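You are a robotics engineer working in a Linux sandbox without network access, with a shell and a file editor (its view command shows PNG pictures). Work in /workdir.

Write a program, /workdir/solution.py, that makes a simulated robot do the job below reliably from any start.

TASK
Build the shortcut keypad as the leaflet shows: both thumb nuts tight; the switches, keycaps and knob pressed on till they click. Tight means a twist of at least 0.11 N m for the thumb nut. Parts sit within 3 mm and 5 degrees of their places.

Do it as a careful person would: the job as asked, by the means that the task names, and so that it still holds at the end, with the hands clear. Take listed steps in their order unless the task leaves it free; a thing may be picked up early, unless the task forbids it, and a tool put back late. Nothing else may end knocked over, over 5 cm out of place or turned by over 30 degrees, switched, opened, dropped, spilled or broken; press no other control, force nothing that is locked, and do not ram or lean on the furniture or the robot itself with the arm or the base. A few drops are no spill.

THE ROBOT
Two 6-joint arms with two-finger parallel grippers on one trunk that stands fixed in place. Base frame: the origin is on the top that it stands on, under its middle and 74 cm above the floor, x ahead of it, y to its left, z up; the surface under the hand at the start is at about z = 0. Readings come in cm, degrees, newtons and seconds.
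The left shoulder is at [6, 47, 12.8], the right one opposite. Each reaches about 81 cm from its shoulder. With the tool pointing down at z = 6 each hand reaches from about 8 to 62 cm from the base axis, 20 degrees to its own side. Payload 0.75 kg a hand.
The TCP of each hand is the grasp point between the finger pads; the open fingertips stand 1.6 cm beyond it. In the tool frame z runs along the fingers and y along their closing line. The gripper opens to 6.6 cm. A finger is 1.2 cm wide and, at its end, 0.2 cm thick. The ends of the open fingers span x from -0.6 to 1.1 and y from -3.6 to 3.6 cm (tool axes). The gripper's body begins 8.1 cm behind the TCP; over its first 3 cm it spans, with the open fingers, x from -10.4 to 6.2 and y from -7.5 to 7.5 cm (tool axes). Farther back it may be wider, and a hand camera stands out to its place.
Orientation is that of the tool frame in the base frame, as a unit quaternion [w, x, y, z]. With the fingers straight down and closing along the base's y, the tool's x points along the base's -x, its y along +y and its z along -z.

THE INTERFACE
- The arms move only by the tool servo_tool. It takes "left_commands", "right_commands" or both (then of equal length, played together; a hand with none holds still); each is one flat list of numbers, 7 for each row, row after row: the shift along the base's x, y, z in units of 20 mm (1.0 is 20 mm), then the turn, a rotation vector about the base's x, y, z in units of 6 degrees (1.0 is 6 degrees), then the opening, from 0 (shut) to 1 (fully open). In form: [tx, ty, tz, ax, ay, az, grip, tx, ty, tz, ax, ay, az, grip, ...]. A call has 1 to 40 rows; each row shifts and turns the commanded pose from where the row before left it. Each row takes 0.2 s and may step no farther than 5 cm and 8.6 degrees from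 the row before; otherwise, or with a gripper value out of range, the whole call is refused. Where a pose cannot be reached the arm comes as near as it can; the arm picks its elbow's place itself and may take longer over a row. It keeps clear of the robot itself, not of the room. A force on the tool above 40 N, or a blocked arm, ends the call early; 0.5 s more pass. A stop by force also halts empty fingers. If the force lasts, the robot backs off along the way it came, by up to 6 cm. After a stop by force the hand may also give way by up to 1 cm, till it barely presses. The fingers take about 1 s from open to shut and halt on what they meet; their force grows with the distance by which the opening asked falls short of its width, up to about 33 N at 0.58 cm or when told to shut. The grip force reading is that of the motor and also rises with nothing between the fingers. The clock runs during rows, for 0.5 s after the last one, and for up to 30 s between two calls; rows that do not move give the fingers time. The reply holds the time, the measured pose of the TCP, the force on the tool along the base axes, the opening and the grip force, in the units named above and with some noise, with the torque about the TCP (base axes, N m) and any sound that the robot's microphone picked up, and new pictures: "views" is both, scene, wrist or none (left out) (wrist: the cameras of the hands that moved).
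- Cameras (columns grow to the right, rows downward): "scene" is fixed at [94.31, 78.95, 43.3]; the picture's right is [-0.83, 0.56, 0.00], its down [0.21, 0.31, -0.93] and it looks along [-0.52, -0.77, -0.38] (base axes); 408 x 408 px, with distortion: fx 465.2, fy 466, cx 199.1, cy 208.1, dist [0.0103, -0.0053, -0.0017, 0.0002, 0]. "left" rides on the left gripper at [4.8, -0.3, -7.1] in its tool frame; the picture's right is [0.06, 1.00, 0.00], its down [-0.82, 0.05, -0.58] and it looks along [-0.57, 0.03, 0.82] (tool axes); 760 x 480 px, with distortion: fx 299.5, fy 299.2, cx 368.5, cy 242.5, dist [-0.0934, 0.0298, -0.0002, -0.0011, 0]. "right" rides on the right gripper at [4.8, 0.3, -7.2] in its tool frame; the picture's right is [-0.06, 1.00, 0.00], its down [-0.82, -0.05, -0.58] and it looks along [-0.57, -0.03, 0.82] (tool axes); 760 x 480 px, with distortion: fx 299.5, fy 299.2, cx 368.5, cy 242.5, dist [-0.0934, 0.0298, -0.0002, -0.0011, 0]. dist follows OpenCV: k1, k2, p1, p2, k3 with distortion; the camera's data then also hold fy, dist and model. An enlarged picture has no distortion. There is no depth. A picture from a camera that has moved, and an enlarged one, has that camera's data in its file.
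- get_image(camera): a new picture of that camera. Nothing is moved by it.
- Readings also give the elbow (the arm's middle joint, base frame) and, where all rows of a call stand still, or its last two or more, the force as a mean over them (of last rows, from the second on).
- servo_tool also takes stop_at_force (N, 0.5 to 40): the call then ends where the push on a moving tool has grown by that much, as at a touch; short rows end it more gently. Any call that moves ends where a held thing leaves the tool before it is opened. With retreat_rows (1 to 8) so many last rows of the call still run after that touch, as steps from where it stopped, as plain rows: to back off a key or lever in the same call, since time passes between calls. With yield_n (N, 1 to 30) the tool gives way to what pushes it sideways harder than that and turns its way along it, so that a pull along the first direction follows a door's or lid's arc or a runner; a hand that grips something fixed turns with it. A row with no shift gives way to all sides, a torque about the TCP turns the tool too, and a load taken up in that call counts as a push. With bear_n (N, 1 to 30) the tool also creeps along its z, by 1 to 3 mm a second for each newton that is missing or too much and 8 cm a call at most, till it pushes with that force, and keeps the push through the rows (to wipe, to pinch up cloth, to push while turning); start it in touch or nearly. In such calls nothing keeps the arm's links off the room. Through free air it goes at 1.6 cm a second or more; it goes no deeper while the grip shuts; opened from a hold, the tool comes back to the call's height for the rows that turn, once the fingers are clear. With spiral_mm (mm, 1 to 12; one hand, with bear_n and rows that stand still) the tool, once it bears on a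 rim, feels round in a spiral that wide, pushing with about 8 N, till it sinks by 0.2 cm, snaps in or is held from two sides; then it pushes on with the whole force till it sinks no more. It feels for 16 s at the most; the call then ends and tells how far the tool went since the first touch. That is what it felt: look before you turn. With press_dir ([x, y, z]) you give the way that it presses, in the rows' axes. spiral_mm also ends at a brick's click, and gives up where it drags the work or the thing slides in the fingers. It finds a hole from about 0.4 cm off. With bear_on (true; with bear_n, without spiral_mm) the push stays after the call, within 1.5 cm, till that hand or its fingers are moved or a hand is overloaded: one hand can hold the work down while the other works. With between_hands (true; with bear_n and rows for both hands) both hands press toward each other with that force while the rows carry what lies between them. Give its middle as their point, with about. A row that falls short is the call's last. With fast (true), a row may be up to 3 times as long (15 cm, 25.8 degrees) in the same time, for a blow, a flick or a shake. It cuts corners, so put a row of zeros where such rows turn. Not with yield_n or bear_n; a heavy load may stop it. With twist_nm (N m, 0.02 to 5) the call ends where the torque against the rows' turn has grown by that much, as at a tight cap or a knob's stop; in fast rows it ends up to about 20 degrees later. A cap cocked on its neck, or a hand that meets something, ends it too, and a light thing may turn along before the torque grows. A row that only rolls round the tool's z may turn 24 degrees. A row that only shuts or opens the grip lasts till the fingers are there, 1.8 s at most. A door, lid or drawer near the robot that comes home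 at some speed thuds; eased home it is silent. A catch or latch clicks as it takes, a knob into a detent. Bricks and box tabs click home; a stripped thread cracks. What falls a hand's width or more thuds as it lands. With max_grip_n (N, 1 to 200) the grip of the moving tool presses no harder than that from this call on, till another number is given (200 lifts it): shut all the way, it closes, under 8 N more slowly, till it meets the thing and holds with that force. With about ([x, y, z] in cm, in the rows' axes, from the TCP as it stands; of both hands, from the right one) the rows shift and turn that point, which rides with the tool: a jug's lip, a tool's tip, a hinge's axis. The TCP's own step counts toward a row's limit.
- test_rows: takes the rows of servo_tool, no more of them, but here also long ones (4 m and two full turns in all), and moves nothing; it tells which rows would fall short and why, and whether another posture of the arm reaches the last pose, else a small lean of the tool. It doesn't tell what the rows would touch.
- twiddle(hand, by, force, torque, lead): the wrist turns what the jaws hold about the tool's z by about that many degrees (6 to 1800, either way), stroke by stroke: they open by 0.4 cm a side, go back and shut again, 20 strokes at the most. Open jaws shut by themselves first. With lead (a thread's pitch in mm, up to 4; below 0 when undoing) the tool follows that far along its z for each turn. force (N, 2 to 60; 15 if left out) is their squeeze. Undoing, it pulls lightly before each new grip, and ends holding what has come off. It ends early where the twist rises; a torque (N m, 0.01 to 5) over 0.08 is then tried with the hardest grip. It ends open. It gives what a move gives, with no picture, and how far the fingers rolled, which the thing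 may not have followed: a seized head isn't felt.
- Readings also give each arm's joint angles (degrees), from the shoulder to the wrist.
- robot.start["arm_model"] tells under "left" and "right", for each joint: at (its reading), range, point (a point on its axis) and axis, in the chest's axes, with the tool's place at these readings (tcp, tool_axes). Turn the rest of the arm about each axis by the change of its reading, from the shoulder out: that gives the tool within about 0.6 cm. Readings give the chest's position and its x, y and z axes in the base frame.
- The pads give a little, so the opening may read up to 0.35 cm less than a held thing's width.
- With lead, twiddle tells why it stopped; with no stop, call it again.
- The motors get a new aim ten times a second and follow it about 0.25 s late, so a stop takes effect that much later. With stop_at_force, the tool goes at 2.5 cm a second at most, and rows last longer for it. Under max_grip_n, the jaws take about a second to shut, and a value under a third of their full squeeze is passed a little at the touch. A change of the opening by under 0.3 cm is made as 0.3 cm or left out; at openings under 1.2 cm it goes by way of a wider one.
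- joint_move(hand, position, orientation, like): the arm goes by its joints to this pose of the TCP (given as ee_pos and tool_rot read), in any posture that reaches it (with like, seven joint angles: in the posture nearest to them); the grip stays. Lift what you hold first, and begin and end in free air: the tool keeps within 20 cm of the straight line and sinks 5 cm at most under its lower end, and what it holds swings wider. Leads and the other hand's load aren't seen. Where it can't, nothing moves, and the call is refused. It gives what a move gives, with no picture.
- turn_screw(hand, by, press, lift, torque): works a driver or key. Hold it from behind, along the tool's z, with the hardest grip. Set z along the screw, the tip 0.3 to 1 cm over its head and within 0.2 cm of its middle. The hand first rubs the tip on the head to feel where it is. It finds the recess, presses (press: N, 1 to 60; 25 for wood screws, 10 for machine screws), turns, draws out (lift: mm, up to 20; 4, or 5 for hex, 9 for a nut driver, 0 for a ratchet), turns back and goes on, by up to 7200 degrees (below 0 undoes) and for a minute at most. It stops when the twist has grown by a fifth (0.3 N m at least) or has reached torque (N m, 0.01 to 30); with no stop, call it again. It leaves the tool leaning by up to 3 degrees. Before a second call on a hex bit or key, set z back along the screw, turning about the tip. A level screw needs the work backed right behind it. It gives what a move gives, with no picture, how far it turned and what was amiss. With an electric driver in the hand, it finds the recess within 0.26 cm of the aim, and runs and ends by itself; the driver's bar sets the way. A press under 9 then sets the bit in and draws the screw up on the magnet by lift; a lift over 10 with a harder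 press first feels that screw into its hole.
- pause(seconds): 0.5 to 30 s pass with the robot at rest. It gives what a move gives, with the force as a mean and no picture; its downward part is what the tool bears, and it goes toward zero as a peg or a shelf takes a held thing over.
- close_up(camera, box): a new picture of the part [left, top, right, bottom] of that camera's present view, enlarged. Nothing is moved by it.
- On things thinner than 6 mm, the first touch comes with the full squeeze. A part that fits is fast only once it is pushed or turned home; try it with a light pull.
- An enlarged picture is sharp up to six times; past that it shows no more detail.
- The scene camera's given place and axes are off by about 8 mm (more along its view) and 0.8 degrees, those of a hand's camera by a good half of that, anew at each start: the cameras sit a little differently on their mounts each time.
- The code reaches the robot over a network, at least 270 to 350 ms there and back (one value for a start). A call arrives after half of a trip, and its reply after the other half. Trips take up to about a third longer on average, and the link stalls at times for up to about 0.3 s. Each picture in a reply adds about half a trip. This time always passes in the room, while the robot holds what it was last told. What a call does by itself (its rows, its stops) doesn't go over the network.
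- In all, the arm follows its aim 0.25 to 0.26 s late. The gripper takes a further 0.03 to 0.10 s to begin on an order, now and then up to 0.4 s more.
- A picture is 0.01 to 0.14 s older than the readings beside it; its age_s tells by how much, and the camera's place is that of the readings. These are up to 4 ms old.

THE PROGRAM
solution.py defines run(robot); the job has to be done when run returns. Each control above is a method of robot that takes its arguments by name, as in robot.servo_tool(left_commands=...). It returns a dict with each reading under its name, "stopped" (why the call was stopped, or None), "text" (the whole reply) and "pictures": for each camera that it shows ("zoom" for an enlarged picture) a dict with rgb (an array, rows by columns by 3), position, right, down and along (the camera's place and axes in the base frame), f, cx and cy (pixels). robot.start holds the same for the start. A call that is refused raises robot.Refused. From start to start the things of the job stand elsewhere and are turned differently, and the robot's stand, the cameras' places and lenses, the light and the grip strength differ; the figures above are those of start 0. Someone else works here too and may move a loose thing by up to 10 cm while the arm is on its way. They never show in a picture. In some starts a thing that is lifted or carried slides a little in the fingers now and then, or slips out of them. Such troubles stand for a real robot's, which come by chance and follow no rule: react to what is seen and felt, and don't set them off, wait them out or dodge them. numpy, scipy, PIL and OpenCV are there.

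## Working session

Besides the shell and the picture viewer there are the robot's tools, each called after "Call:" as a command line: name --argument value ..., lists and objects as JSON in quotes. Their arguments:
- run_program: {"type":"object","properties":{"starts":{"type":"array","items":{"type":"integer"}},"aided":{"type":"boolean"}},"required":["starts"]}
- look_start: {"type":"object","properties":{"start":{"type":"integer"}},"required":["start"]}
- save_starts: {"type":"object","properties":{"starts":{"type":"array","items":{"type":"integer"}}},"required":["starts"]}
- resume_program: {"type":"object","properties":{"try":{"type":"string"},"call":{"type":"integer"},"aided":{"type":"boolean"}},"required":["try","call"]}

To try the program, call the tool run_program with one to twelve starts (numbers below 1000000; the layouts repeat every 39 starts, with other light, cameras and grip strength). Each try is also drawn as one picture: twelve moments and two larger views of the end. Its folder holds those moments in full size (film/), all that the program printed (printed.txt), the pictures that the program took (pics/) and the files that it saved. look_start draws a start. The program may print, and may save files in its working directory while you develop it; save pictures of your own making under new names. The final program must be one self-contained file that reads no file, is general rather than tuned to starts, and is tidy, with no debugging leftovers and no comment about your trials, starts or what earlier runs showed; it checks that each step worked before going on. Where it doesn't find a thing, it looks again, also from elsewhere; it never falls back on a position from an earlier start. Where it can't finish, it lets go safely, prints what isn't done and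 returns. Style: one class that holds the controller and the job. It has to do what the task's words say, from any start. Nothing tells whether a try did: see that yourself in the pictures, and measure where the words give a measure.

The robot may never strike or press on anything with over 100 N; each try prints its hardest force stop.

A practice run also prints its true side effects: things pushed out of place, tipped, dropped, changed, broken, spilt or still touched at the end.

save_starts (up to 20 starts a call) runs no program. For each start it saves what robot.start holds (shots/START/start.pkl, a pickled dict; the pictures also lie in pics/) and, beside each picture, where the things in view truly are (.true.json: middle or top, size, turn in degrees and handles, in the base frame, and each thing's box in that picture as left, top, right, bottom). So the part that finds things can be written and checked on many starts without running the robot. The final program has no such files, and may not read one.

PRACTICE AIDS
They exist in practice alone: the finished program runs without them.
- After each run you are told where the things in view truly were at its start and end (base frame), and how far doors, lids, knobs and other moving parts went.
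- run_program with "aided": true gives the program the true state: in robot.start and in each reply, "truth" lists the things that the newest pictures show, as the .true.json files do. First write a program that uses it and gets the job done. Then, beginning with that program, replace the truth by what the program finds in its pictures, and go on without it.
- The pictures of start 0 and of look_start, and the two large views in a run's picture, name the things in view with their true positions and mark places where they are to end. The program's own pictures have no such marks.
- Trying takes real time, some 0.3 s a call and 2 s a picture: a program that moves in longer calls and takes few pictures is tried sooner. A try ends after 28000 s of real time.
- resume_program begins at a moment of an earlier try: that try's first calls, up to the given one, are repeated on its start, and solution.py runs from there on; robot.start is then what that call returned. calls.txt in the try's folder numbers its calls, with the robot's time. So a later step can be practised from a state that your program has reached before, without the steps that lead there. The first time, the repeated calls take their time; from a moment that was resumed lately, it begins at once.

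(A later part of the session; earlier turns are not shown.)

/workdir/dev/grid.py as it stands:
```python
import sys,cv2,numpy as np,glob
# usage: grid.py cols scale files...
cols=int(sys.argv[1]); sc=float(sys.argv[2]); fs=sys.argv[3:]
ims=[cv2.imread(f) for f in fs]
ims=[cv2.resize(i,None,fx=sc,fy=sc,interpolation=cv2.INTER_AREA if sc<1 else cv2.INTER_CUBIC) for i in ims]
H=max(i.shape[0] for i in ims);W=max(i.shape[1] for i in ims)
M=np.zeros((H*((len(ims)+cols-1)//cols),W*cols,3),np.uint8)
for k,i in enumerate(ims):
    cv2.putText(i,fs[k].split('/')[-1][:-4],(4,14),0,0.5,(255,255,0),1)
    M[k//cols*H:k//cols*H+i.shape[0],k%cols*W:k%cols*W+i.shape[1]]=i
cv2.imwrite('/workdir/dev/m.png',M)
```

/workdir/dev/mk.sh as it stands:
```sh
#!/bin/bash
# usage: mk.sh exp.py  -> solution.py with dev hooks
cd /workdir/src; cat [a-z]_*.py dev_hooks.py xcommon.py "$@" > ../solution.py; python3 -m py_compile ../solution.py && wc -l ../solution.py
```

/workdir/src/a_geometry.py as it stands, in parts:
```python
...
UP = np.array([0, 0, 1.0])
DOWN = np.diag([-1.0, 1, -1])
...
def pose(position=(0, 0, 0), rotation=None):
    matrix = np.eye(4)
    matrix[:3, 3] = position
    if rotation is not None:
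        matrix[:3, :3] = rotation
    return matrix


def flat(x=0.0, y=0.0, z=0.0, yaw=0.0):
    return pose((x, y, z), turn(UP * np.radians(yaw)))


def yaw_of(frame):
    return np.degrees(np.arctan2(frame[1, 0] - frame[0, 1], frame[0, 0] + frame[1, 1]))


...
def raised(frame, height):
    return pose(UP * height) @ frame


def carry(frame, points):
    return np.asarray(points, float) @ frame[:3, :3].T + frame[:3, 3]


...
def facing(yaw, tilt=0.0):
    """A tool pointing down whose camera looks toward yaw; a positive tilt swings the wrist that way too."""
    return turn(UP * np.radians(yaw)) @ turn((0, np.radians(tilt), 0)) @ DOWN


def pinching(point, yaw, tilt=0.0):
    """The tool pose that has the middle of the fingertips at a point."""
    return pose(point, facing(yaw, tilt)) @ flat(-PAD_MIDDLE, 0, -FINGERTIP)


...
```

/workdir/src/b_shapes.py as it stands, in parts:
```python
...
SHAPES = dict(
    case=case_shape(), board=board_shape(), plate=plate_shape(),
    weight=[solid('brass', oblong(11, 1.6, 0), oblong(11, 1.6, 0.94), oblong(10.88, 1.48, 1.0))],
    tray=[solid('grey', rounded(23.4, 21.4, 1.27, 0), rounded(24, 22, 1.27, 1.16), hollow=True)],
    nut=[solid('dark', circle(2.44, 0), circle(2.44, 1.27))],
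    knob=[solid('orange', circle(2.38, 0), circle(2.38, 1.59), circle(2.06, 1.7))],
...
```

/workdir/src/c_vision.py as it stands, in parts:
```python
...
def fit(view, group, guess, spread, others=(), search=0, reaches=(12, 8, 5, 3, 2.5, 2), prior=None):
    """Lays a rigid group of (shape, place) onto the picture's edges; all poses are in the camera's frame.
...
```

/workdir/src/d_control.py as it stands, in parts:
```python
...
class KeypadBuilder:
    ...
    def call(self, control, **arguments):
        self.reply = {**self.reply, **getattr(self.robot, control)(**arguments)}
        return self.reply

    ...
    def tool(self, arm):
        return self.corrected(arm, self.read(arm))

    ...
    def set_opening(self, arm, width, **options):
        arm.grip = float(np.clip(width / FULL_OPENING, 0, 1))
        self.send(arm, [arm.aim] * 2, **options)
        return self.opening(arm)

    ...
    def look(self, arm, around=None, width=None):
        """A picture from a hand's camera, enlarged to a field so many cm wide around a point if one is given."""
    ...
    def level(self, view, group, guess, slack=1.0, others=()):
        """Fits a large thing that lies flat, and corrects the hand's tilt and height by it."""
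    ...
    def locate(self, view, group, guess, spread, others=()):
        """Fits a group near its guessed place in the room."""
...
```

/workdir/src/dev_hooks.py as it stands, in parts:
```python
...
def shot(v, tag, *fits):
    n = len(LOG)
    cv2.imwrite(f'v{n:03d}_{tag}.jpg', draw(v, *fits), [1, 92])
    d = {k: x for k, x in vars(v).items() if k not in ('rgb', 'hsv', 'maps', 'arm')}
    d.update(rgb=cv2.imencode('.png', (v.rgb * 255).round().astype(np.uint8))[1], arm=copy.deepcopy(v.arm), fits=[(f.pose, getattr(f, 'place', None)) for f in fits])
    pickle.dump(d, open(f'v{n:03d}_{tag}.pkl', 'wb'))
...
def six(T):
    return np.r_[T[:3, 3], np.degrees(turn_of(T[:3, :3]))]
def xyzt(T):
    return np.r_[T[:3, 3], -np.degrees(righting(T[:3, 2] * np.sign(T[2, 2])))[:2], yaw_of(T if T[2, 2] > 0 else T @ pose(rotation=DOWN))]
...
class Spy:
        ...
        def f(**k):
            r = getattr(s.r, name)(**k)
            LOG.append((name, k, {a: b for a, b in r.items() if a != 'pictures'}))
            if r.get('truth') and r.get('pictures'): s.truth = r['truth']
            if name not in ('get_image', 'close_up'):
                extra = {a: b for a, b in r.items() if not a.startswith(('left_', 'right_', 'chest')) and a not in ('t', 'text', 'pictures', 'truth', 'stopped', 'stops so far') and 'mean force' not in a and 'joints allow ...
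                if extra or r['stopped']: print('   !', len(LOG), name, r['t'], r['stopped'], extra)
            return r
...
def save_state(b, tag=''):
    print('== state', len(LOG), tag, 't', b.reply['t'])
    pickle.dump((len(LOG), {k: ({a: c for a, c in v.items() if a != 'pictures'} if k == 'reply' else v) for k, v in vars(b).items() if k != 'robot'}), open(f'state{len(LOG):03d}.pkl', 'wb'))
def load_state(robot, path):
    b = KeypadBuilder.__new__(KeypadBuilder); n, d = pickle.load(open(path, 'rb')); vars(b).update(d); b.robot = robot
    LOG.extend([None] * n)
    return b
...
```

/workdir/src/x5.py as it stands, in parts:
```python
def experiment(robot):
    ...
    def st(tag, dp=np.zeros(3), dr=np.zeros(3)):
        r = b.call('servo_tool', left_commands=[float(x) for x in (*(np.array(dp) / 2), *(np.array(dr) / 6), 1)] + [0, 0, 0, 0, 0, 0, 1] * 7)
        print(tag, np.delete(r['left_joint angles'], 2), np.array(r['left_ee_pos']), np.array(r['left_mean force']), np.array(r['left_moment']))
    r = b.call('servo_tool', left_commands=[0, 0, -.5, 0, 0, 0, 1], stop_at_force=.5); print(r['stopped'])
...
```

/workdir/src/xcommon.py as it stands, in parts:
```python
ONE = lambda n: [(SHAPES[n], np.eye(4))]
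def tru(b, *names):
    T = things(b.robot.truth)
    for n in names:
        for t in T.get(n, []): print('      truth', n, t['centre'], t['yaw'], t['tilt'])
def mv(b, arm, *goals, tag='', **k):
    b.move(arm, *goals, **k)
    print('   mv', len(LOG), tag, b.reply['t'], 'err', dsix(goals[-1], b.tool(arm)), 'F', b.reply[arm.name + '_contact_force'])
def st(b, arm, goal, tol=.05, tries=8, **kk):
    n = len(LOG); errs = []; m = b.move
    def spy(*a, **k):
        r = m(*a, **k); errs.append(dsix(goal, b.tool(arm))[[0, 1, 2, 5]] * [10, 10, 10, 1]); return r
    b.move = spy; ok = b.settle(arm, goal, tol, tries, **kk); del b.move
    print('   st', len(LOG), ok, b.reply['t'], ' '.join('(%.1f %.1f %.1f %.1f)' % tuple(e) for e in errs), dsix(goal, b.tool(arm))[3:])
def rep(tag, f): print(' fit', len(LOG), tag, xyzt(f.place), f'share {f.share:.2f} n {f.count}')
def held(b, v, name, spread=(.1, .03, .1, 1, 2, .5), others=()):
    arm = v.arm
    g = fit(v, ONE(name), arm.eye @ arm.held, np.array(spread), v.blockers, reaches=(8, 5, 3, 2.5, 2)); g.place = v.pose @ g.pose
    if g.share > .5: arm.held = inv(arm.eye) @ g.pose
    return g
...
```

Call:
resume_program --try "014_start1" --call 113 --aided true

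```text
start 1: the program ran to its end; ended at 301 s after 44 calls; force stops 0; side effects: none; picture: runs/015_start1/film.png
truly, at the start (base frame, cm): keypad case middle [43.8, -1.9, 1.6], turned 89.0 degrees; brass weight middle [52.7, -28.0, 0.9], turned 90.0 degrees; keypad board middle [46.7, -27.9, 2.0], turned 90.0 degrees; switch plate middle [39.5, -27.9, 1.5], turned 90.0 degrees; thumb nut middle [53.6, 17.3, 1.1], turned 93.0 degrees; thumb nut middle [53.2, 23.8, 1.1], turned 93.0 degrees; key switch middle [47.7, 16.4, 1.2], turned 93.0 degrees; key switch middle [47.4, 21.4, 1.2], turned 93.0 degrees; key switch middle [47.1, 26.4, 1.2], turned 93.0 degrees; key switch middle [46.8, 31.4, 1.2], turned 93.0 degrees; red keycap middle [41.3, 26.1, 1.0], turned 93.0 degrees; yellow keycap middle [41.9, 16.1, 1.0], turned 93.0 degrees; green keycap middle [41.0, 31.0, 1.0], turned 93.0 degrees; blue keycap middle [41.6, 21.1, 1.0], turned 93.0 degrees; volume knob middle [52.8, 30.8, 1.3], turned 93.0 degrees; leaflet middle [16.0, 0.8, 13.3], turned 90.0 degrees
truly, at the end (base frame, cm): keypad case middle [27.4, 28.5, 2.3], turned 114.0 degrees; brass weight middle [27.4, 28.5, 1.7], turned 114.0 degrees; keypad board middle [27.4, 28.3, 3.0], turned 114.0 degrees; switch plate middle [27.4, 28.4, 2.7], turned 114.0 degrees; thumb nut middle [53.0, 17.7, 1.1], turned 87.0 degrees; thumb nut middle [53.1, 24.2, 1.1], turned 88.0 degrees; key switch middle [47.0, 17.4, 1.2], turned 87.0 degrees; key switch middle [47.2, 22.4, 1.2], turned 87.0 degrees; key switch middle [47.4, 27.4, 1.2], turned 87.0 degrees; key switch middle [47.6, 32.4, 1.2], turned 87.0 degrees; red keycap middle [41.6, 27.7, 1.0], turned 88.0 degrees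; yellow keycap middle [41.2, 17.7, 1.0], turned 88.0 degrees; green keycap middle [41.8, 32.7, 1.0], turned 88.0 degrees; blue keycap middle [41.4, 22.7, 1.0], turned 88.0 degrees; volume knob middle [53.6, 31.2, 1.3], turned 87.0 degrees; keypad switch tray middle [48.1, 25.0, 0.6], turned 87.0 degrees
  0.   -0.   -0.   87.73] share 0.95 n 240
   st 123 True 233.8 (-1.2 2.2 -6.0 0.1) (-1.3 1.1 -2.7 -0.0) (-1.5 0.5 -2.7 -0.0) (-0.1 0.0 -0.1 -0.1) [ 0.09  0.37 -0.09]
   st 125 True 238.2 (-0.0 -0.9 2.3 -0.0) (1.0 -0.3 0.6 -0.1) [-0.07 -0.29 -0.08]
open 5.37
   mv 127  242.7 err [-0.14  0.25 -2.19  1.67  1.6   0.18] F [6.0, -5.1, -5.9]
      truth keypad case [43.8, -2.0, 1.6] 88.0 0
 fit 128 held [43.63 -1.15  1.65  1.59  1.5  88.21] share 0.88 n 236
      truth keypad case [43.6, -1.7, 3.3] 89.0 2
      truth switch plate [43.5, -1.7, 3.7] 89.0 2
   mv 129  248.6 err [0.12 0.03 0.19 0.25 0.15 0.16] F [1.9, -1.6, -7.2]
 fit 130 held [ 27.59  29.08   3.97   2.71   1.61 115.05] share 0.89 n 242
      truth keypad case [27.6, 28.9, 5.8] 114.0 3
      truth switch plate [27.6, 28.9, 6.2] 114.0 3
   st 132 True 253.8 (0.5 -0.1 4.3 0.1) (0.6 -0.9 0.6 -0.1) [ 0.04 -0.43 -0.14]
   mv 133  256.1 err [ 0.21 -0.2   0.52 -0.65 -1.25 -0.12] F [-2.7, 1.7, 16.7]
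open 6.56
   mv 135  260.3 err [-0.04 -0.08  0.02 -0.12 -0.34  0.14] F [0.0, -1.1, -0.1]
   mv 136  262.9 err [-0.14  0.07 -0.11  0.06  0.14  0.09] F [-3.9, 4.4, -3.2]
 fit 137 case [ 27.27  28.28   0.     0.     0.   115.15] share 0.95 n 265
      truth keypad case [27.4, 28.5, 2.3] 114.0 4
      truth switch plate [27.4, 28.4, 2.7] 114.0 4
== state 137 carried t 262.9
   mv 138  268.9 err [ 0.12 -0.18 -0.31  0.21  0.86 -0.12] F [7.7, -4.4, 3.3]
 fit 139 tray [47.44 26.66  0.   -0.   -0.   87.46] share 0.99 n 127
   mv 140  272.4 err [-0.18  0.   -0.02  0.01  0.41 -0.1 ] F [0.1, 0.0, 0.4]
 fit 141 nut [53.2  23.8   0.45  0.   -0.   -0.  ] share 0.00 n 0
 fit 142 nut [53.13 23.91  0.45 -0.   -0.    0.  ] share 0.01 n 2
   mv 143  275.9 err [ 0.1  -0.03  0.05  0.25 -0.16  0.01] F [7.1, -3.1, 2.0]
 fit 144 nut [53.13 23.93  0.45 -0.   -0.    0.  ] share 0.04 n 1
 fit 145 nut [53.09 24.    0.45 -0.   -0.   -0.  ] share 0.02 n 4
   st 146 True 279.2 (0.1 -0.5 -0.1 0.0) [ 0.14 -0.05  0.01]
   st 154 False 295.9 (1.6 -1.3 10.5 -0.0) (2.0 -1.2 10.7 -0.0) (2.1 -1.2 10.8 0.1) (2.0 -1.1 10.8 -0.0) (2.3 -1.1 11.1 0.1) (2.3 -1.1 11.0 -0.1) (2.4 -0.9 11.1 -0.0) (2.5 -1.3 10.9 -0.0) [-0.32 -1.53 -0.03]
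open 0.0
   mv 156  300.3 err [-0.38  0.32 -2.17  0.83  2.02  0.18] F [-6.7, 1.7, -0.6]
 fit 157 held [51.98 23.9   2.28 -0.13  3.14 -0.1 ] share 0.07 n 7
[   0.62   -0.45    2.92    0.5  -178.49    0.1 ]
      truth thumb nut [53.0, 17.7, 1.1] 87.0 0
      truth thumb nut [53.1, 24.2, 1.1] 88.0 0
== state 157 nut held t 300.3
```

```bash
cd /workdir; head -20 runs/015_start1/printed.txt; cd runs/015_start1; python3 ../../dev/grid.py 2 1 v115_tray.jpg v128_held.jpg v130_held.jpg v137_case.jpg v139_tray.jpg v144_nut.jpg
```

```text
   mv 114  217.7 err [-0.21  0.09 -0.53  1.76  0.75  0.15] F [0.4, 0.1, -0.2]
 fit 115 tray [48.22 24.35  0.   -0.    0.   93.16] share 0.97 n 167
   mv 116  221.6 err [-0.01  0.18 -0.55  0.61  0.13  0.06] F [-6.7, 6.2, -1.2]
 fit 117 case [43.87 -1.42 -0.   -0.   -0.   87.41] share 0.96 n 246
   mv 118  224.8 err [-0.08  0.08 -0.11  0.07 -0.04  0.25] F [5.0, -5.3, 2.3]
 fit 119 case [43.85 -1.45  0.   -0.   -0.   87.73] share 0.95 n 240
   st 123 True 233.8 (-1.2 2.2 -6.0 0.1) (-1.3 1.1 -2.7 -0.0) (-1.5 0.5 -2.7 -0.0) (-0.1 0.0 -0.1 -0.1) [ 0.09  0.37 -0.09]
   st 125 True 238.2 (-0.0 -0.9 2.3 -0.0) (1.0 -0.3 0.6 -0.1) [-0.07 -0.29 -0.08]
open 5.37
   mv 127  242.7 err [-0.14  0.25 -2.19  1.67  1.6   0.18] F [6.0, -5.1, -5.9]
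      truth keypad case [43.8, -2.0, 1.6] 88.0 0
 fit 128 held [43.63 -1.15  1.65  1.59  1.5  88.21] share 0.88 n 236
      truth keypad case [43.6, -1.7, 3.3] 89.0 2
      truth switch plate [43.5, -1.7, 3.7] 89.0 2
   mv 129  248.6 err [0.12 0.03 0.19 0.25 0.15 0.16] F [1.9, -1.6, -7.2]
 fit 130 held [ 27.59  29.08   3.97   2.71   1.61 115.05] share 0.89 n 242
      truth keypad case [27.6, 28.9, 5.8] 114.0 3
      truth switch plate [27.6, 28.9, 6.2] 114.0 3
   st 132 True 253.8 (0.5 -0.1 4.3 0.1) (0.6 -0.9 0.6 -0.1) [ 0.04 -0.43 -0.14]
   mv 133  256.1 err [ 0.21 -0.2   0.52 -0.65 -1.25 -0.12] F [-2.7, 1.7, 16.7]
```

View /workdir/dev/m.png

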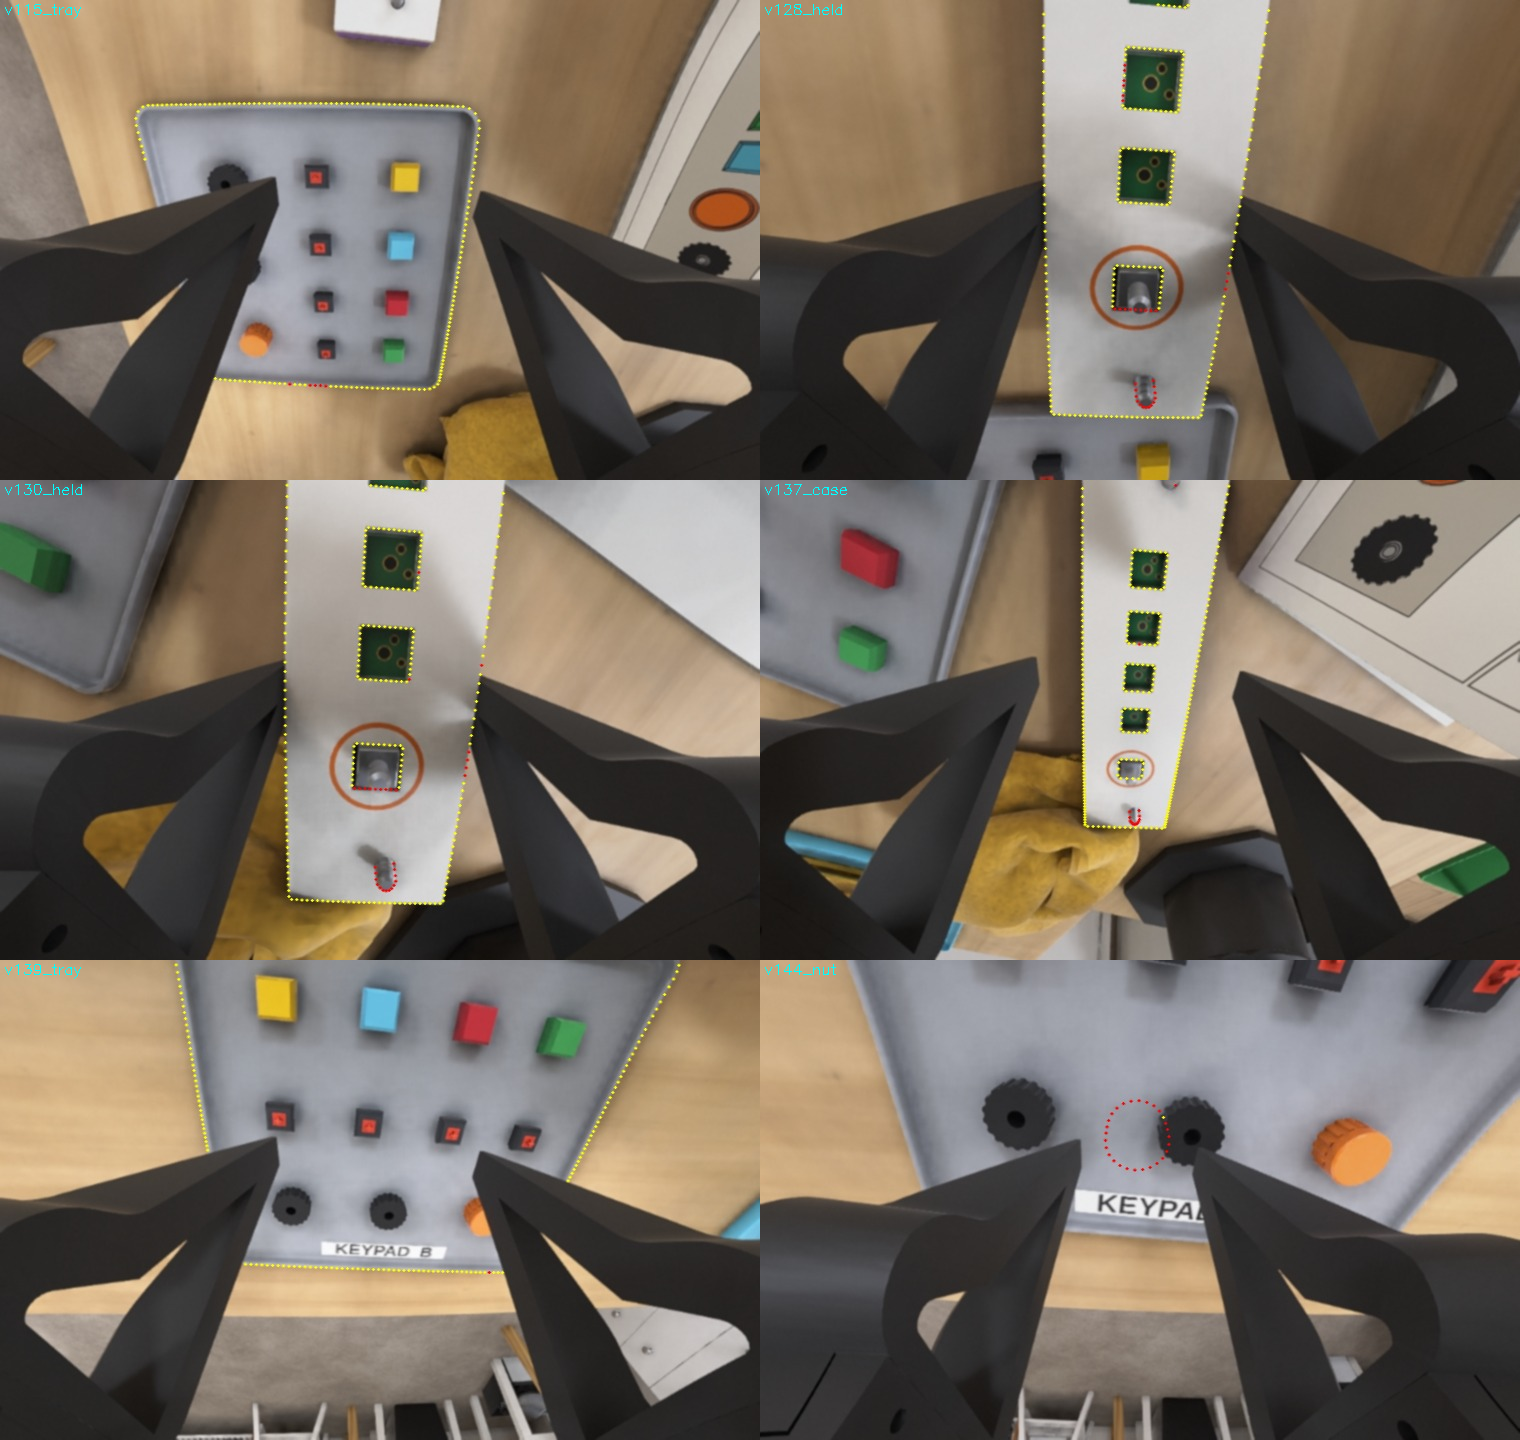

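View /workdir/runs/015_start1/film.png

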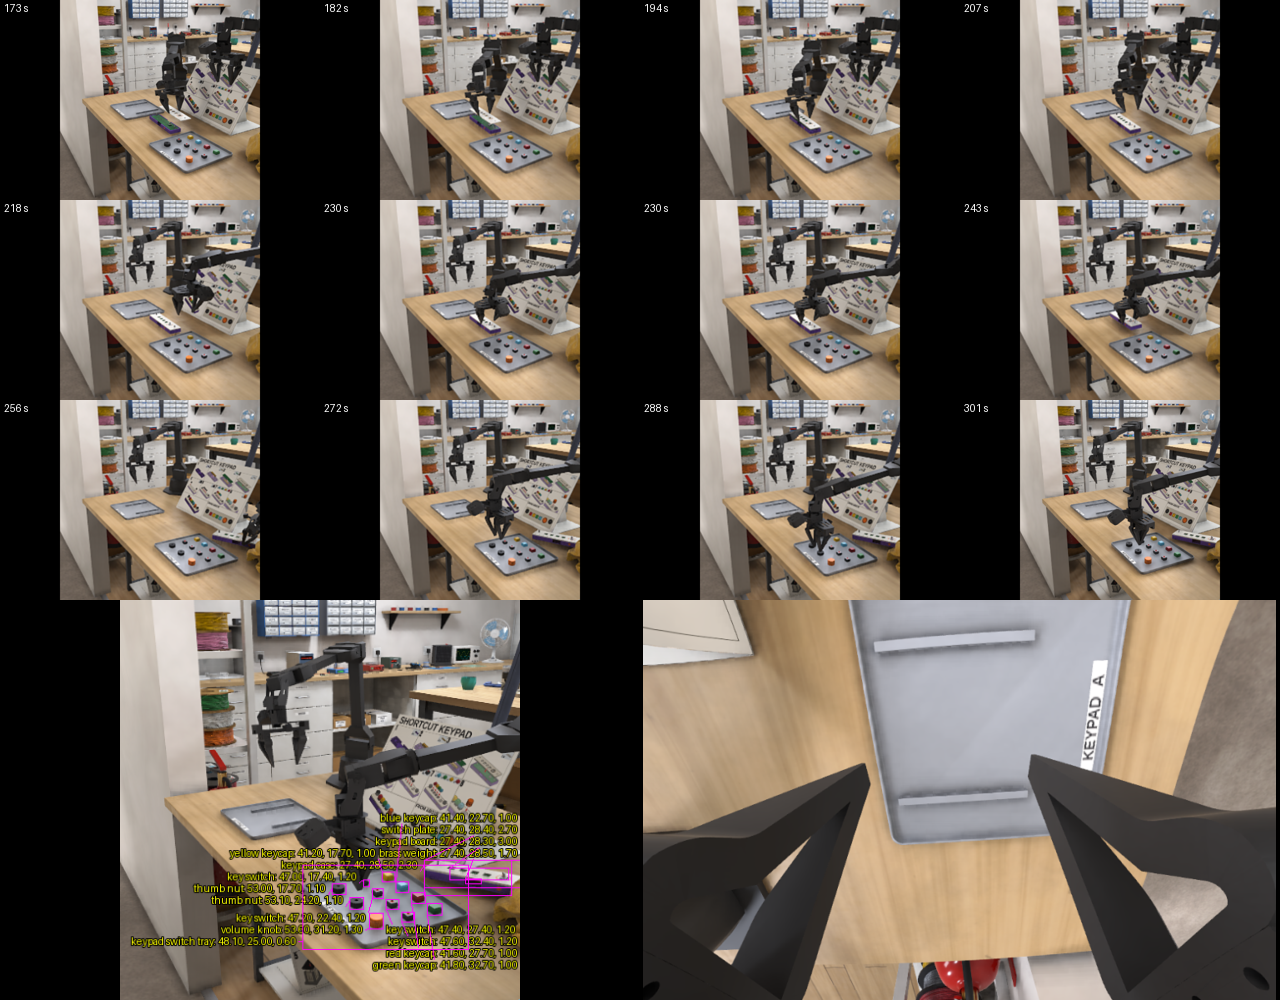

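```bash
cd /workdir; cd src; cat > x8.py <<'E'
def experiment(robot):
    b = load_state(robot, '/workdir/runs/014_start1/state113.pkl'); arm = b.left
    case = flat(43.75, -2.1, 0, 89.5); stack = ONE('case') + [(SHAPES['plate'], flat(z=1.8))]
    s = b.tool(arm)
    mv(b, arm, pose(s[:3, 3] + (8, 0, 0), s[:3, :3]), pinching((44, 15, 12), 90, 15))
    v = b.look(arm); f = b.level(v, ONE('tray'), flat(47.9, 23.9, 0, 93), 1.5); rep('tray', f); shot(v, 'tray', f)
    for h in (8, 4):
        mv(b, arm, pinching(carry(case, (2.5, 0, h)), yaw_of(case), 18))
        v = b.look(arm); f = b.level(v, stack, case, 1.); rep('case', f); shot(v, 'case', f); case = flat(*f.place[:2, 3], 0, yaw_of(f.place))
    goal = pinching(carry(case, (2.6, 0, .7)), yaw_of(case), 18)
    st(b, arm, raised(goal, 2.4), .2, height=.4); st(b, arm, goal, .2, height=.25)
    print('open', b.set_opening(arm, 0)); arm.held = inv(b.tool(arm)) @ case
    for p in (flat(38, -1.5, .3, 90), flat(32.5, -1, .3, 90), flat(32.4, 6, .3, 90), flat(32.3, 13, .3, 91), flat(32.3, 20, .2, 91)):
        mv(b, arm, p @ inv(arm.held), pace=1.5)
        v = b.look(arm); g = fit(v, stack, arm.eye @ arm.held, np.array([.3, .3, .3, 3, 3, 2]), v.blockers, reaches=(12, 8, 5, 3, 2.5, 2)); g.place = v.pose @ g.pose; rep('held', g); shot(v, 'held', g)
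        tru(b, 'keypad case', 'switch plate')
    case = flat(32.3, 20, 0, 91)
    mv(b, arm, raised(case, -.1) @ inv(arm.held), pace=1, touching=True)
    print('open', b.set_opening(arm, 6.6))
    mv(b, arm, raised(b.tool(arm), 6))
    mv(b, arm, pinching(carry(case, (-3, 0, 7)), 91, 0))
    v = b.look(arm); f = b.level(v, stack, case, 1.); rep('case', f); shot(v, 'case', f); b.case = case = flat(*f.place[:2, 3], 0, yaw_of(f.place)); tru(b, 'keypad case', 'switch plate')
    save_state(b, 'carried')
    mv(b, arm, pinching((45, 24, 9), 0, 0))
    v = b.look(arm); f = b.level(v, ONE('tray'), flat(47.9, 23.9, 0, 93), 1.5); rep('tray', f); shot(v, 'tray', f)
    nut = f.place @ flat(-.5, -5.3, .45)
    arm.grip = 3.8 / 6.6
    for h in (6, 3):
        mv(b, arm, pose(nut[:3, 3] + UP * (h + 1.6), facing(0)))
        v = b.look(arm); f = b.locate(v, ONE('nut'), nut, np.array([.6, .6, .2, .5, .5, .01])); rep('nut', f); shot(v, 'nut', f)
        v = b.look(arm, nut[:3, 3], 7); f = b.locate(v, ONE('nut'), f.place, np.array([.2, .2, .2, .5, .5, .01])); rep('nut', f); shot(v, 'nutzoom', f)
        nut = flat(*f.place[:2, 3], .45)
    goal = pose(nut[:3, 3] + UP * (.3 + 1.6), facing(0))
    st(b, arm, raised(goal, 1.4), .15); st(b, arm, goal, .08)
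    print('open', b.set_opening(arm, 0)); arm.held = inv(b.tool(arm)) @ nut
    mv(b, arm, raised(goal, 5))
    v = b.look(arm, (b.tool(arm) @ arm.held)[:3, 3], 7); g = held(b, v, 'nut', (.3, .3, .3, 2, 2, .01)); rep('held', g); shot(v, 'nut_held', g); print(six(arm.held)); tru(b, 'thumb nut')
    save_state(b, 'nut held')
E
cd ..; dev/mk.sh x8.py
```

```text
722 ../solution.py
```

Call:
resume_program --try "014_start1" --call 113 --aided true

```text
start 1: the program ran to its end; ended at 298 s after 45 calls; force stops 0; side effects: macro nut2 is still touched; picture: runs/016_start1/film.png
truly, at the start (base frame, cm): keypad case middle [43.8, -1.9, 1.6], turned 89.0 degrees; brass weight middle [52.7, -28.0, 0.9], turned 90.0 degrees; keypad board middle [46.7, -27.9, 2.0], turned 90.0 degrees; switch plate middle [39.5, -27.9, 1.5], turned 90.0 degrees; thumb nut middle [53.6, 17.3, 1.1], turned 93.0 degrees; thumb nut middle [53.2, 23.8, 1.1], turned 93.0 degrees; key switch middle [47.7, 16.4, 1.2], turned 93.0 degrees; key switch middle [47.4, 21.4, 1.2], turned 93.0 degrees; key switch middle [47.1, 26.4, 1.2], turned 93.0 degrees; key switch middle [46.8, 31.4, 1.2], turned 93.0 degrees; red keycap middle [41.3, 26.1, 1.0], turned 93.0 degrees; yellow keycap middle [41.9, 16.1, 1.0], turned 93.0 degrees; green keycap middle [41.0, 31.0, 1.0], turned 93.0 degrees; blue keycap middle [41.6, 21.1, 1.0], turned 93.0 degrees; volume knob middle [52.8, 30.8, 1.3], turned 93.0 degrees; leaflet middle [16.0, 0.8, 13.3], turned 90.0 degrees
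truly, at the end (base frame, cm): keypad case middle [32.2, 19.7, 1.6], turned 90.0 degrees; keypad board middle [32.1, 19.7, 2.3], turned 90.0 degrees; switch plate middle [32.2, 19.8, 2.0], turned 90.0 degrees; thumb nut middle [53.6, 17.3, 1.1], turned 93.0 degrees; thumb nut middle [53.2, 23.9, 5.5], turned 94.0 degrees; key switch middle [47.7, 16.4, 1.2], turned 93.0 degrees; key switch middle [47.4, 21.4, 1.2], turned 93.0 degrees; key switch middle [47.1, 26.4, 1.2], turned 93.0 degrees; key switch middle [46.8, 31.4, 1.2], turned 93.0 degrees; red keycap middle [41.3, 26.1, 1.0], turned 93.0 degrees; yellow keycap middle [41.9, 16.1, 1.0], turned 93.0 degrees; green keycap middle [41.0, 31.0, 1.0], turned 93.0 degrees; blue keycap middle [41.6, 21.1, 1.0], turned 93.0 degrees; volume knob middle [52.8, 30.8, 1.3], turned 93.0 degrees; keypad switch tray middle [48.0, 24.0, 0.6], turned 93.0 degrees; keypad board tray middle [45.9, -27.9, 0.7], turned 90.0 degrees
0.45  0.09  0.35] F [6.6, -8.7, -0.8]
 fit 129 held [32.6  -0.97 -0.09  0.04 -0.16 90.33] share 0.86 n 237
      truth keypad case [32.3, -1.5, 1.6] 90.0 0
      truth switch plate [32.3, -1.5, 2.0] 90.0 0
   mv 130  247.8 err [-0.15 -0.1  -0.26  0.63  0.68 -0.04] F [5.2, -5.5, -4.4]
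 fit 131 held [32.3   5.91  0.    0.27  0.53 89.94] share 0.84 n 230
      truth keypad case [32.1, 5.4, 1.7] 90.0 1
      truth switch plate [32.1, 5.5, 2.1] 89.0 1
   mv 132  251.3 err [-0.16  0.01  0.27  0.1   0.12 -0.22] F [3.8, -1.8, -3.0]
 fit 133 held [32.2  13.    0.56 -0.23 -0.09 90.78] share 0.85 n 234
      truth keypad case [32.0, 12.6, 2.3] 90.0 1
      truth switch plate [32.0, 12.7, 2.7] 90.0 1
   mv 134  254.8 err [-0.06 -0.02  0.23  0.18  0.08  0.15] F [0.7, 1.1, -6.9]
 fit 135 held [32.32 19.98  0.42 -0.14 -0.14 91.14] share 0.85 n 235
      truth keypad case [32.1, 19.7, 2.1] 91.0 0
      truth switch plate [32.1, 19.8, 2.5] 90.0 0
   mv 136  257.6 err [ 0.05 -0.04  0.39 -0.08 -0.37 -0.11] F [1.6, -0.7, 2.0]
open 6.56
   mv 138  261.8 err [-0.03 -0.19  0.3  -0.33 -0.2  -0.15] F [1.9, -1.9, -1.3]
   mv 139  264.4 err [-0.17 -0.09  0.12 -0.34 -0.08 -0.45] F [1.3, -0.4, 0.8]
 fit 140 case [32.12 20.23  0.    0.    0.   90.62] share 0.92 n 247
      truth keypad case [32.2, 19.7, 1.6] 90.0 0
      truth switch plate [32.2, 19.8, 2.0] 90.0 0
== state 140 carried t 264.4
   mv 141  269.7 err [-0.06 -0.14 -0.11 -0.07  0.73 -0.44] F [-1.0, 1.3, -0.3]
 fit 142 tray [47.93 24.22  0.    0.    0.   93.45] share 0.92 n 108
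   mv 143  273.3 err [-0.05  0.06 -0.15  0.25  0.58  0.15] F [2.3, -0.4, 0.5]
 fit 144 nut [53.25 24.06  0.41 -0.01 -0.02 93.45] share 1.00 n 26
 fit 145 nut [53.24 24.12  0.47 -0.05 -0.04 93.45] share 0.34 n 54
   mv 146  276.7 err [ 0.15 -0.11  0.19  0.02 -0.34  0.01] F [4.3, -2.2, 0.7]
 fit 147 nut [53.26 24.08  0.44  0.02 -0.01  0.  ] share 0.86 n 24
 fit 148 nut [53.23 24.1   0.61  0.16  0.01  0.  ] share 0.30 n 51
   st 149 True 280.1 (0.9 -0.8 0.9 0.0) [ 0.02 -0.22  0.01]
   st 155 True 292.6 (1.4 -0.8 0.3 0.0) (0.4 1.0 -2.7 0.0) (-0.3 -1.1 -0.3 0.0) (-0.6 1.6 -1.2 0.0) (-0.8 0.4 -1.1 -0.1) (-0.3 0.2 -1.4 0.0) [0.37 0.35 0.03]
open 2.4
   mv 157  296.9 err [-0.07  0.09 -0.81  0.48  0.81  0.16] F [-1.7, 0.5, -3.5]
 fit 158 held [53.33 24.22  4.67  0.13  0.42  0.13] share 0.20 n 27
[ -0.05  -0.03   1.76  -0.05 179.65   0.58]
      truth thumb nut [53.6, 17.3, 1.1] 93.0 0
      truth thumb nut [53.2, 23.9, 5.4] 94.0 0
== state 158 nut held t 296.9
```

```bash
cd /workdir; head -42 runs/016_start1/printed.txt; cd runs/016_start1; python3 ../../dev/grid.py 2 1 $(ls v*_case.jpg | tail -1) v*nut*.jpg
```

```text
   mv 114  217.7 err [-0.21  0.09 -0.53  1.76  0.75  0.15] F [0.4, 0.1, -0.2]
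 fit 115 tray [48.22 24.35  0.   -0.    0.   93.16] share 0.97 n 167
   mv 116  221.7 err [ 0.    0.14 -0.36  0.53  0.04  0.07] F [-11.3, 10.7, -2.3]
 fit 117 case [43.87 -1.42  0.    0.   -0.   87.48] share 0.96 n 248
   mv 118  224.9 err [-0.07  0.15 -0.2   0.04  0.18  0.07] F [-1.7, 0.9, 0.2]
 fit 119 case [43.86 -1.46  0.   -0.   -0.   87.76] share 0.94 n 237
   st 123 True 233.9 (-1.6 1.5 -6.3 0.1) (-1.7 1.0 -5.1 -0.1) (-0.9 0.9 -4.8 0.4) (0.4 -0.8 0.2 -0.0) [ 0.15  0.18 -0.02]
   st 124 True 236.2 (1.1 -1.2 2.4 -0.1) [-0.27 -0.22 -0.05]
open 5.35
   mv 126  240.6 err [ 0.57  0.39 -0.35  0.27 -0.4   0.77] F [10.5, -8.2, 1.5]
 fit 127 held [38.71 -1.1  -0.08  0.13 -0.75 90.76] share 0.90 n 247
      truth keypad case [38.5, -1.7, 1.6] 91.0 0
      truth switch plate [38.5, -1.6, 2.0] 91.0 0
   mv 128  244.3 err [ 0.    0.03 -0.36  0.45  0.09  0.35] F [6.6, -8.7, -0.8]
 fit 129 held [32.6  -0.97 -0.09  0.04 -0.16 90.33] share 0.86 n 237
      truth keypad case [32.3, -1.5, 1.6] 90.0 0
      truth switch plate [32.3, -1.5, 2.0] 90.0 0
   mv 130  247.8 err [-0.15 -0.1  -0.26  0.63  0.68 -0.04] F [5.2, -5.5, -4.4]
 fit 131 held [32.3   5.91  0.    0.27  0.53 89.94] share 0.84 n 230
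      truth keypad case [32.1, 5.4, 1.7] 90.0 1
      truth switch plate [32.1, 5.5, 2.1] 89.0 1
   mv 132  251.3 err [-0.16  0.01  0.27  0.1   0.12 -0.22] F [3.8, -1.8, -3.0]
 fit 133 held [32.2  13.    0.56 -0.23 -0.09 90.78] share 0.85 n 234
      truth keypad case [32.0, 12.6, 2.3] 90.0 1
      truth switch plate [32.0, 12.7, 2.7] 90.0 1
   mv 134  254.8 err [-0.06 -0.02  0.23  0.18  0.08  0.15] F [0.7, 1.1, -6.9]
 fit 135 held [32.32 19.98  0.42 -0.14 -0.14 91.14] share 0.85 n 235
      truth keypad case [32.1, 19.7, 2.1] 91.0 0
      truth switch plate [32.1, 19.8, 2.5] 90.0 0
   mv 136  257.6 err [ 0.05 -0.04  0.39 -0.08 -0.37 -0.11] F [1.6, -0.7, 2.0]
open 6.56
   mv 138  261.8 err [-0.03 -0.19  0.3  -0.33 -0.2  -0.15] F [1.9, -1.9, -1.3]
   mv 139  264.4 err [-0.17 -0.09  0.12 -0.34 -0.08 -0.45] F [1.3, -0.4, 0.8]
 fit 140 case [32.12 20.23  0.    0.    0.   90.62] share 0.92 n 247
      truth keypad case [32.2, 19.7, 1.6] 90.0 0
      truth switch plate [32.2, 19.8, 2.0] 90.0 0
== state 140 carried t 264.4
   mv 141  269.7 err [-0.06 -0.14 -0.11 -0.07  0.73 -0.44] F [-1.0, 1.3, -0.3]
 fit 142 tray [47.93 24.22  0.    0.    0.   93.45] share 0.92 n 108
   mv 143  273.3 err [-0.05  0.06 -0.15  0.25  0.58  0.15] F [2.3, -0.4, 0.5]
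 fit 144 nut [53.25 24.06  0.41 -0.01 -0.02 93.45] share 1.00 n 26
 fit 145 nut [53.24 24.12  0.47 -0.05 -0.04 93.45] share 0.34 n 54
```

View /workdir/dev/m.png

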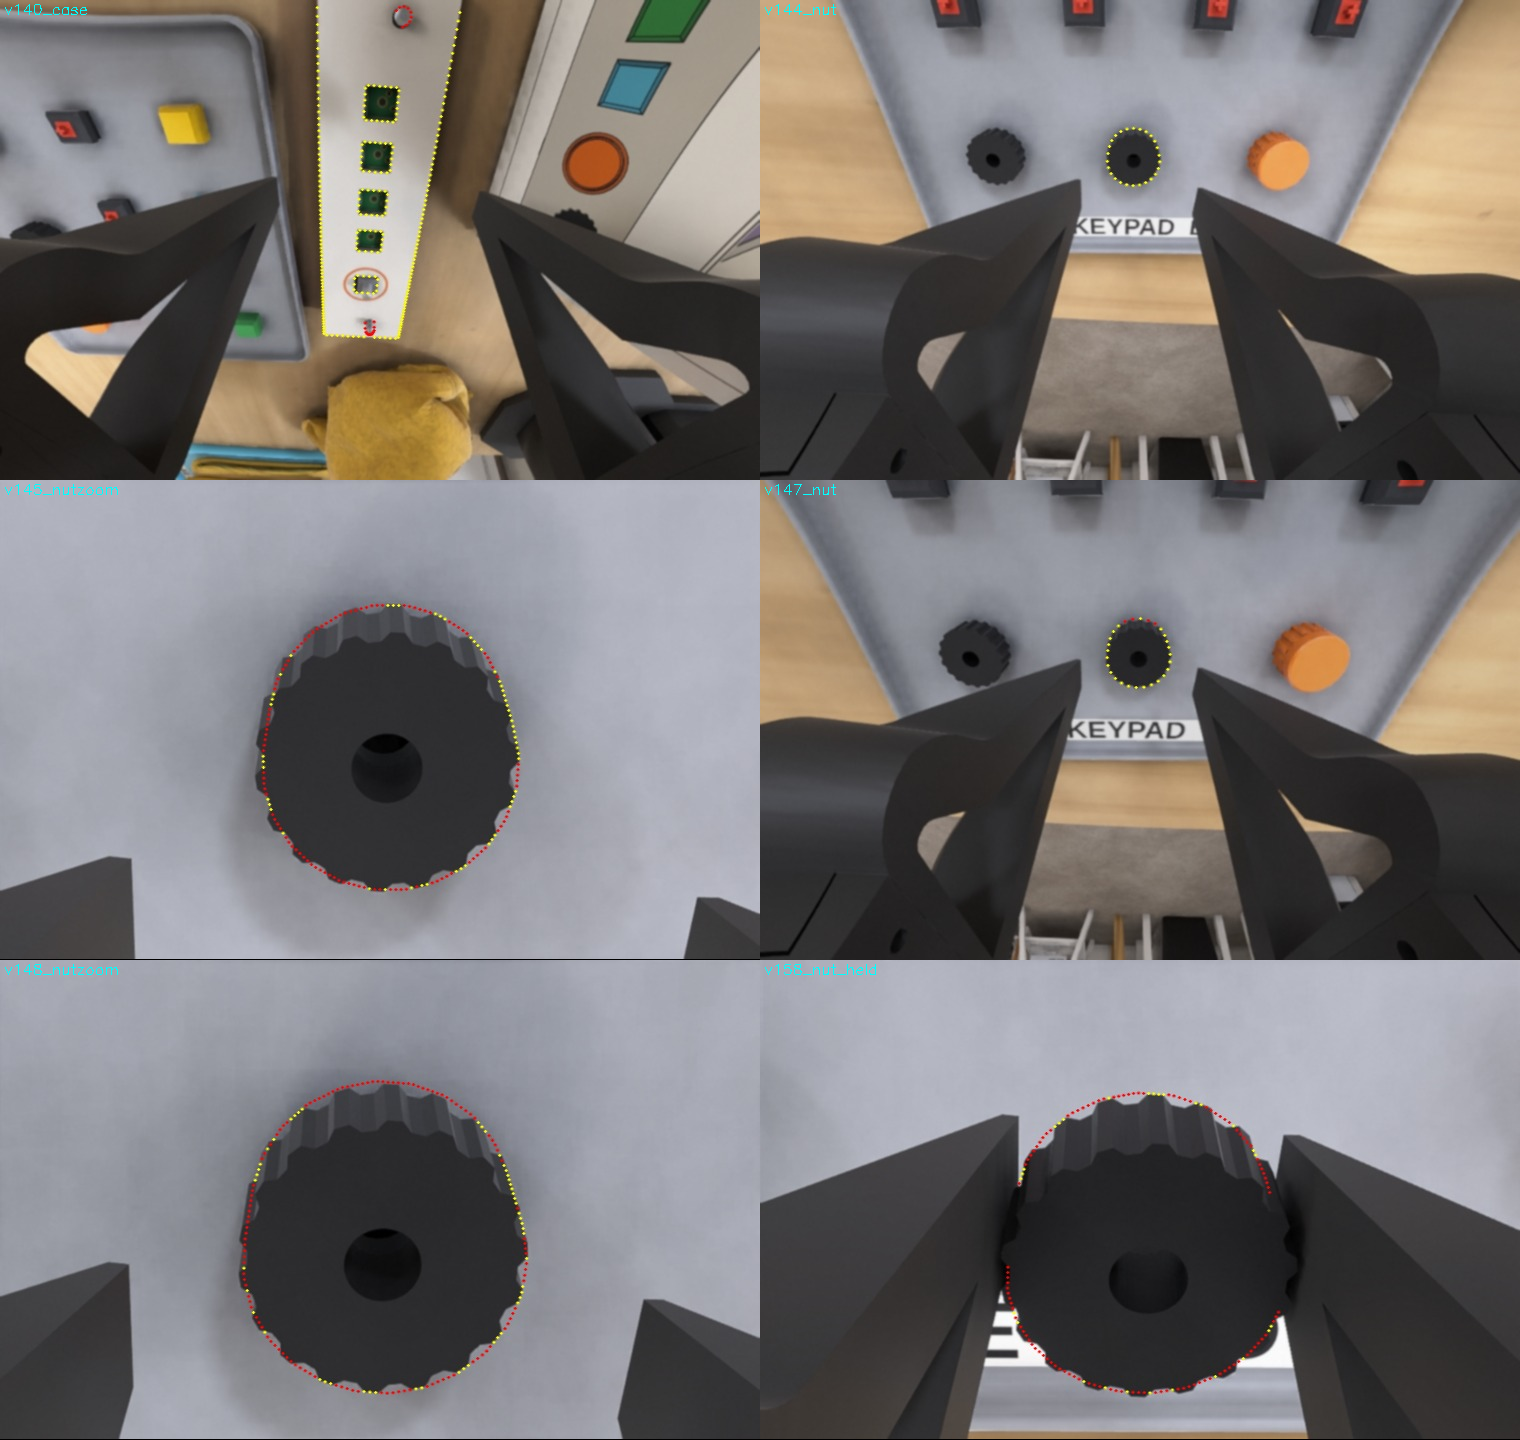

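```bash
cd /workdir; cd src; cat >> xcommon.py <<'E'
STACK = ONE('case') + [(SHAPES['plate'], flat(z=1.8))]
def say(b):
    print('   ' + ' | '.join(l for l in b.reply['text'].split('\n') if not l.startswith(('right', 'chest', 'left_joint', 'left_elbow'))))
def sight(b, arm, name=None, slack=.5):
    v = b.look(arm); others = []; fits = []
    if name:
        g = held(b, v, name, (.2, .03, .2, 1, 1, .01 if name in ('nut', 'knob') else 1)); others = [(SHAPES[name], g.place)]; rep('held', g); fits = [g]
    f = b.level(v, STACK, b.case, slack, others); rep('case', f); shot(v, 'sight', f, *fits)
    if f.share > .5: b.case = flat(*f.place[:2, 3], 0, yaw_of(f.place))
E
cat > x9.py <<'E'
def experiment(robot):
    b = load_state(robot, '/workdir/runs/016_start1/state158.pkl'); arm = b.left
    arm.held = pose((-.03, 0, 1.9), DOWN)
    def over(z, dx=0): return pose(carry(b.case, (-8.6 + dx, .5, z + arm.held[2, 3])) , facing(yaw_of(b.case))) @ flat(-arm.held[0, 3], -arm.held[1, 3])
    mv(b, arm, over(6.5, -2)); sight(b, arm, 'nut')
    mv(b, arm, over(4.2)); sight(b, arm, 'nut', .3); print(six(arm.held))
    st(b, arm, over(3.6), .05); sight(b, arm, 'nut', .2); tru(b, 'thumb nut', 'keypad case')
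    save_state(b, 'nut over')
    for z in (3.1, 2.8, 2.5):
        mv(b, arm, over(z), pace=1, touching=True); say(b)
        v = b.look(arm); tru(b, 'thumb nut'); shot(v, 'down')
    save_state(b, 'nut down')
    for k in range(3):
        b.call('twiddle', hand='left', by=720, lead=1.0, torque=0.2); say(b); print(xyzt(b.tool(arm)))
        v = b.look(arm); tru(b, 'thumb nut', 'keypad case'); shot(v, 'tw')
E
cd ..; dev/mk.sh x9.py
```

```text
708 ../solution.py
```

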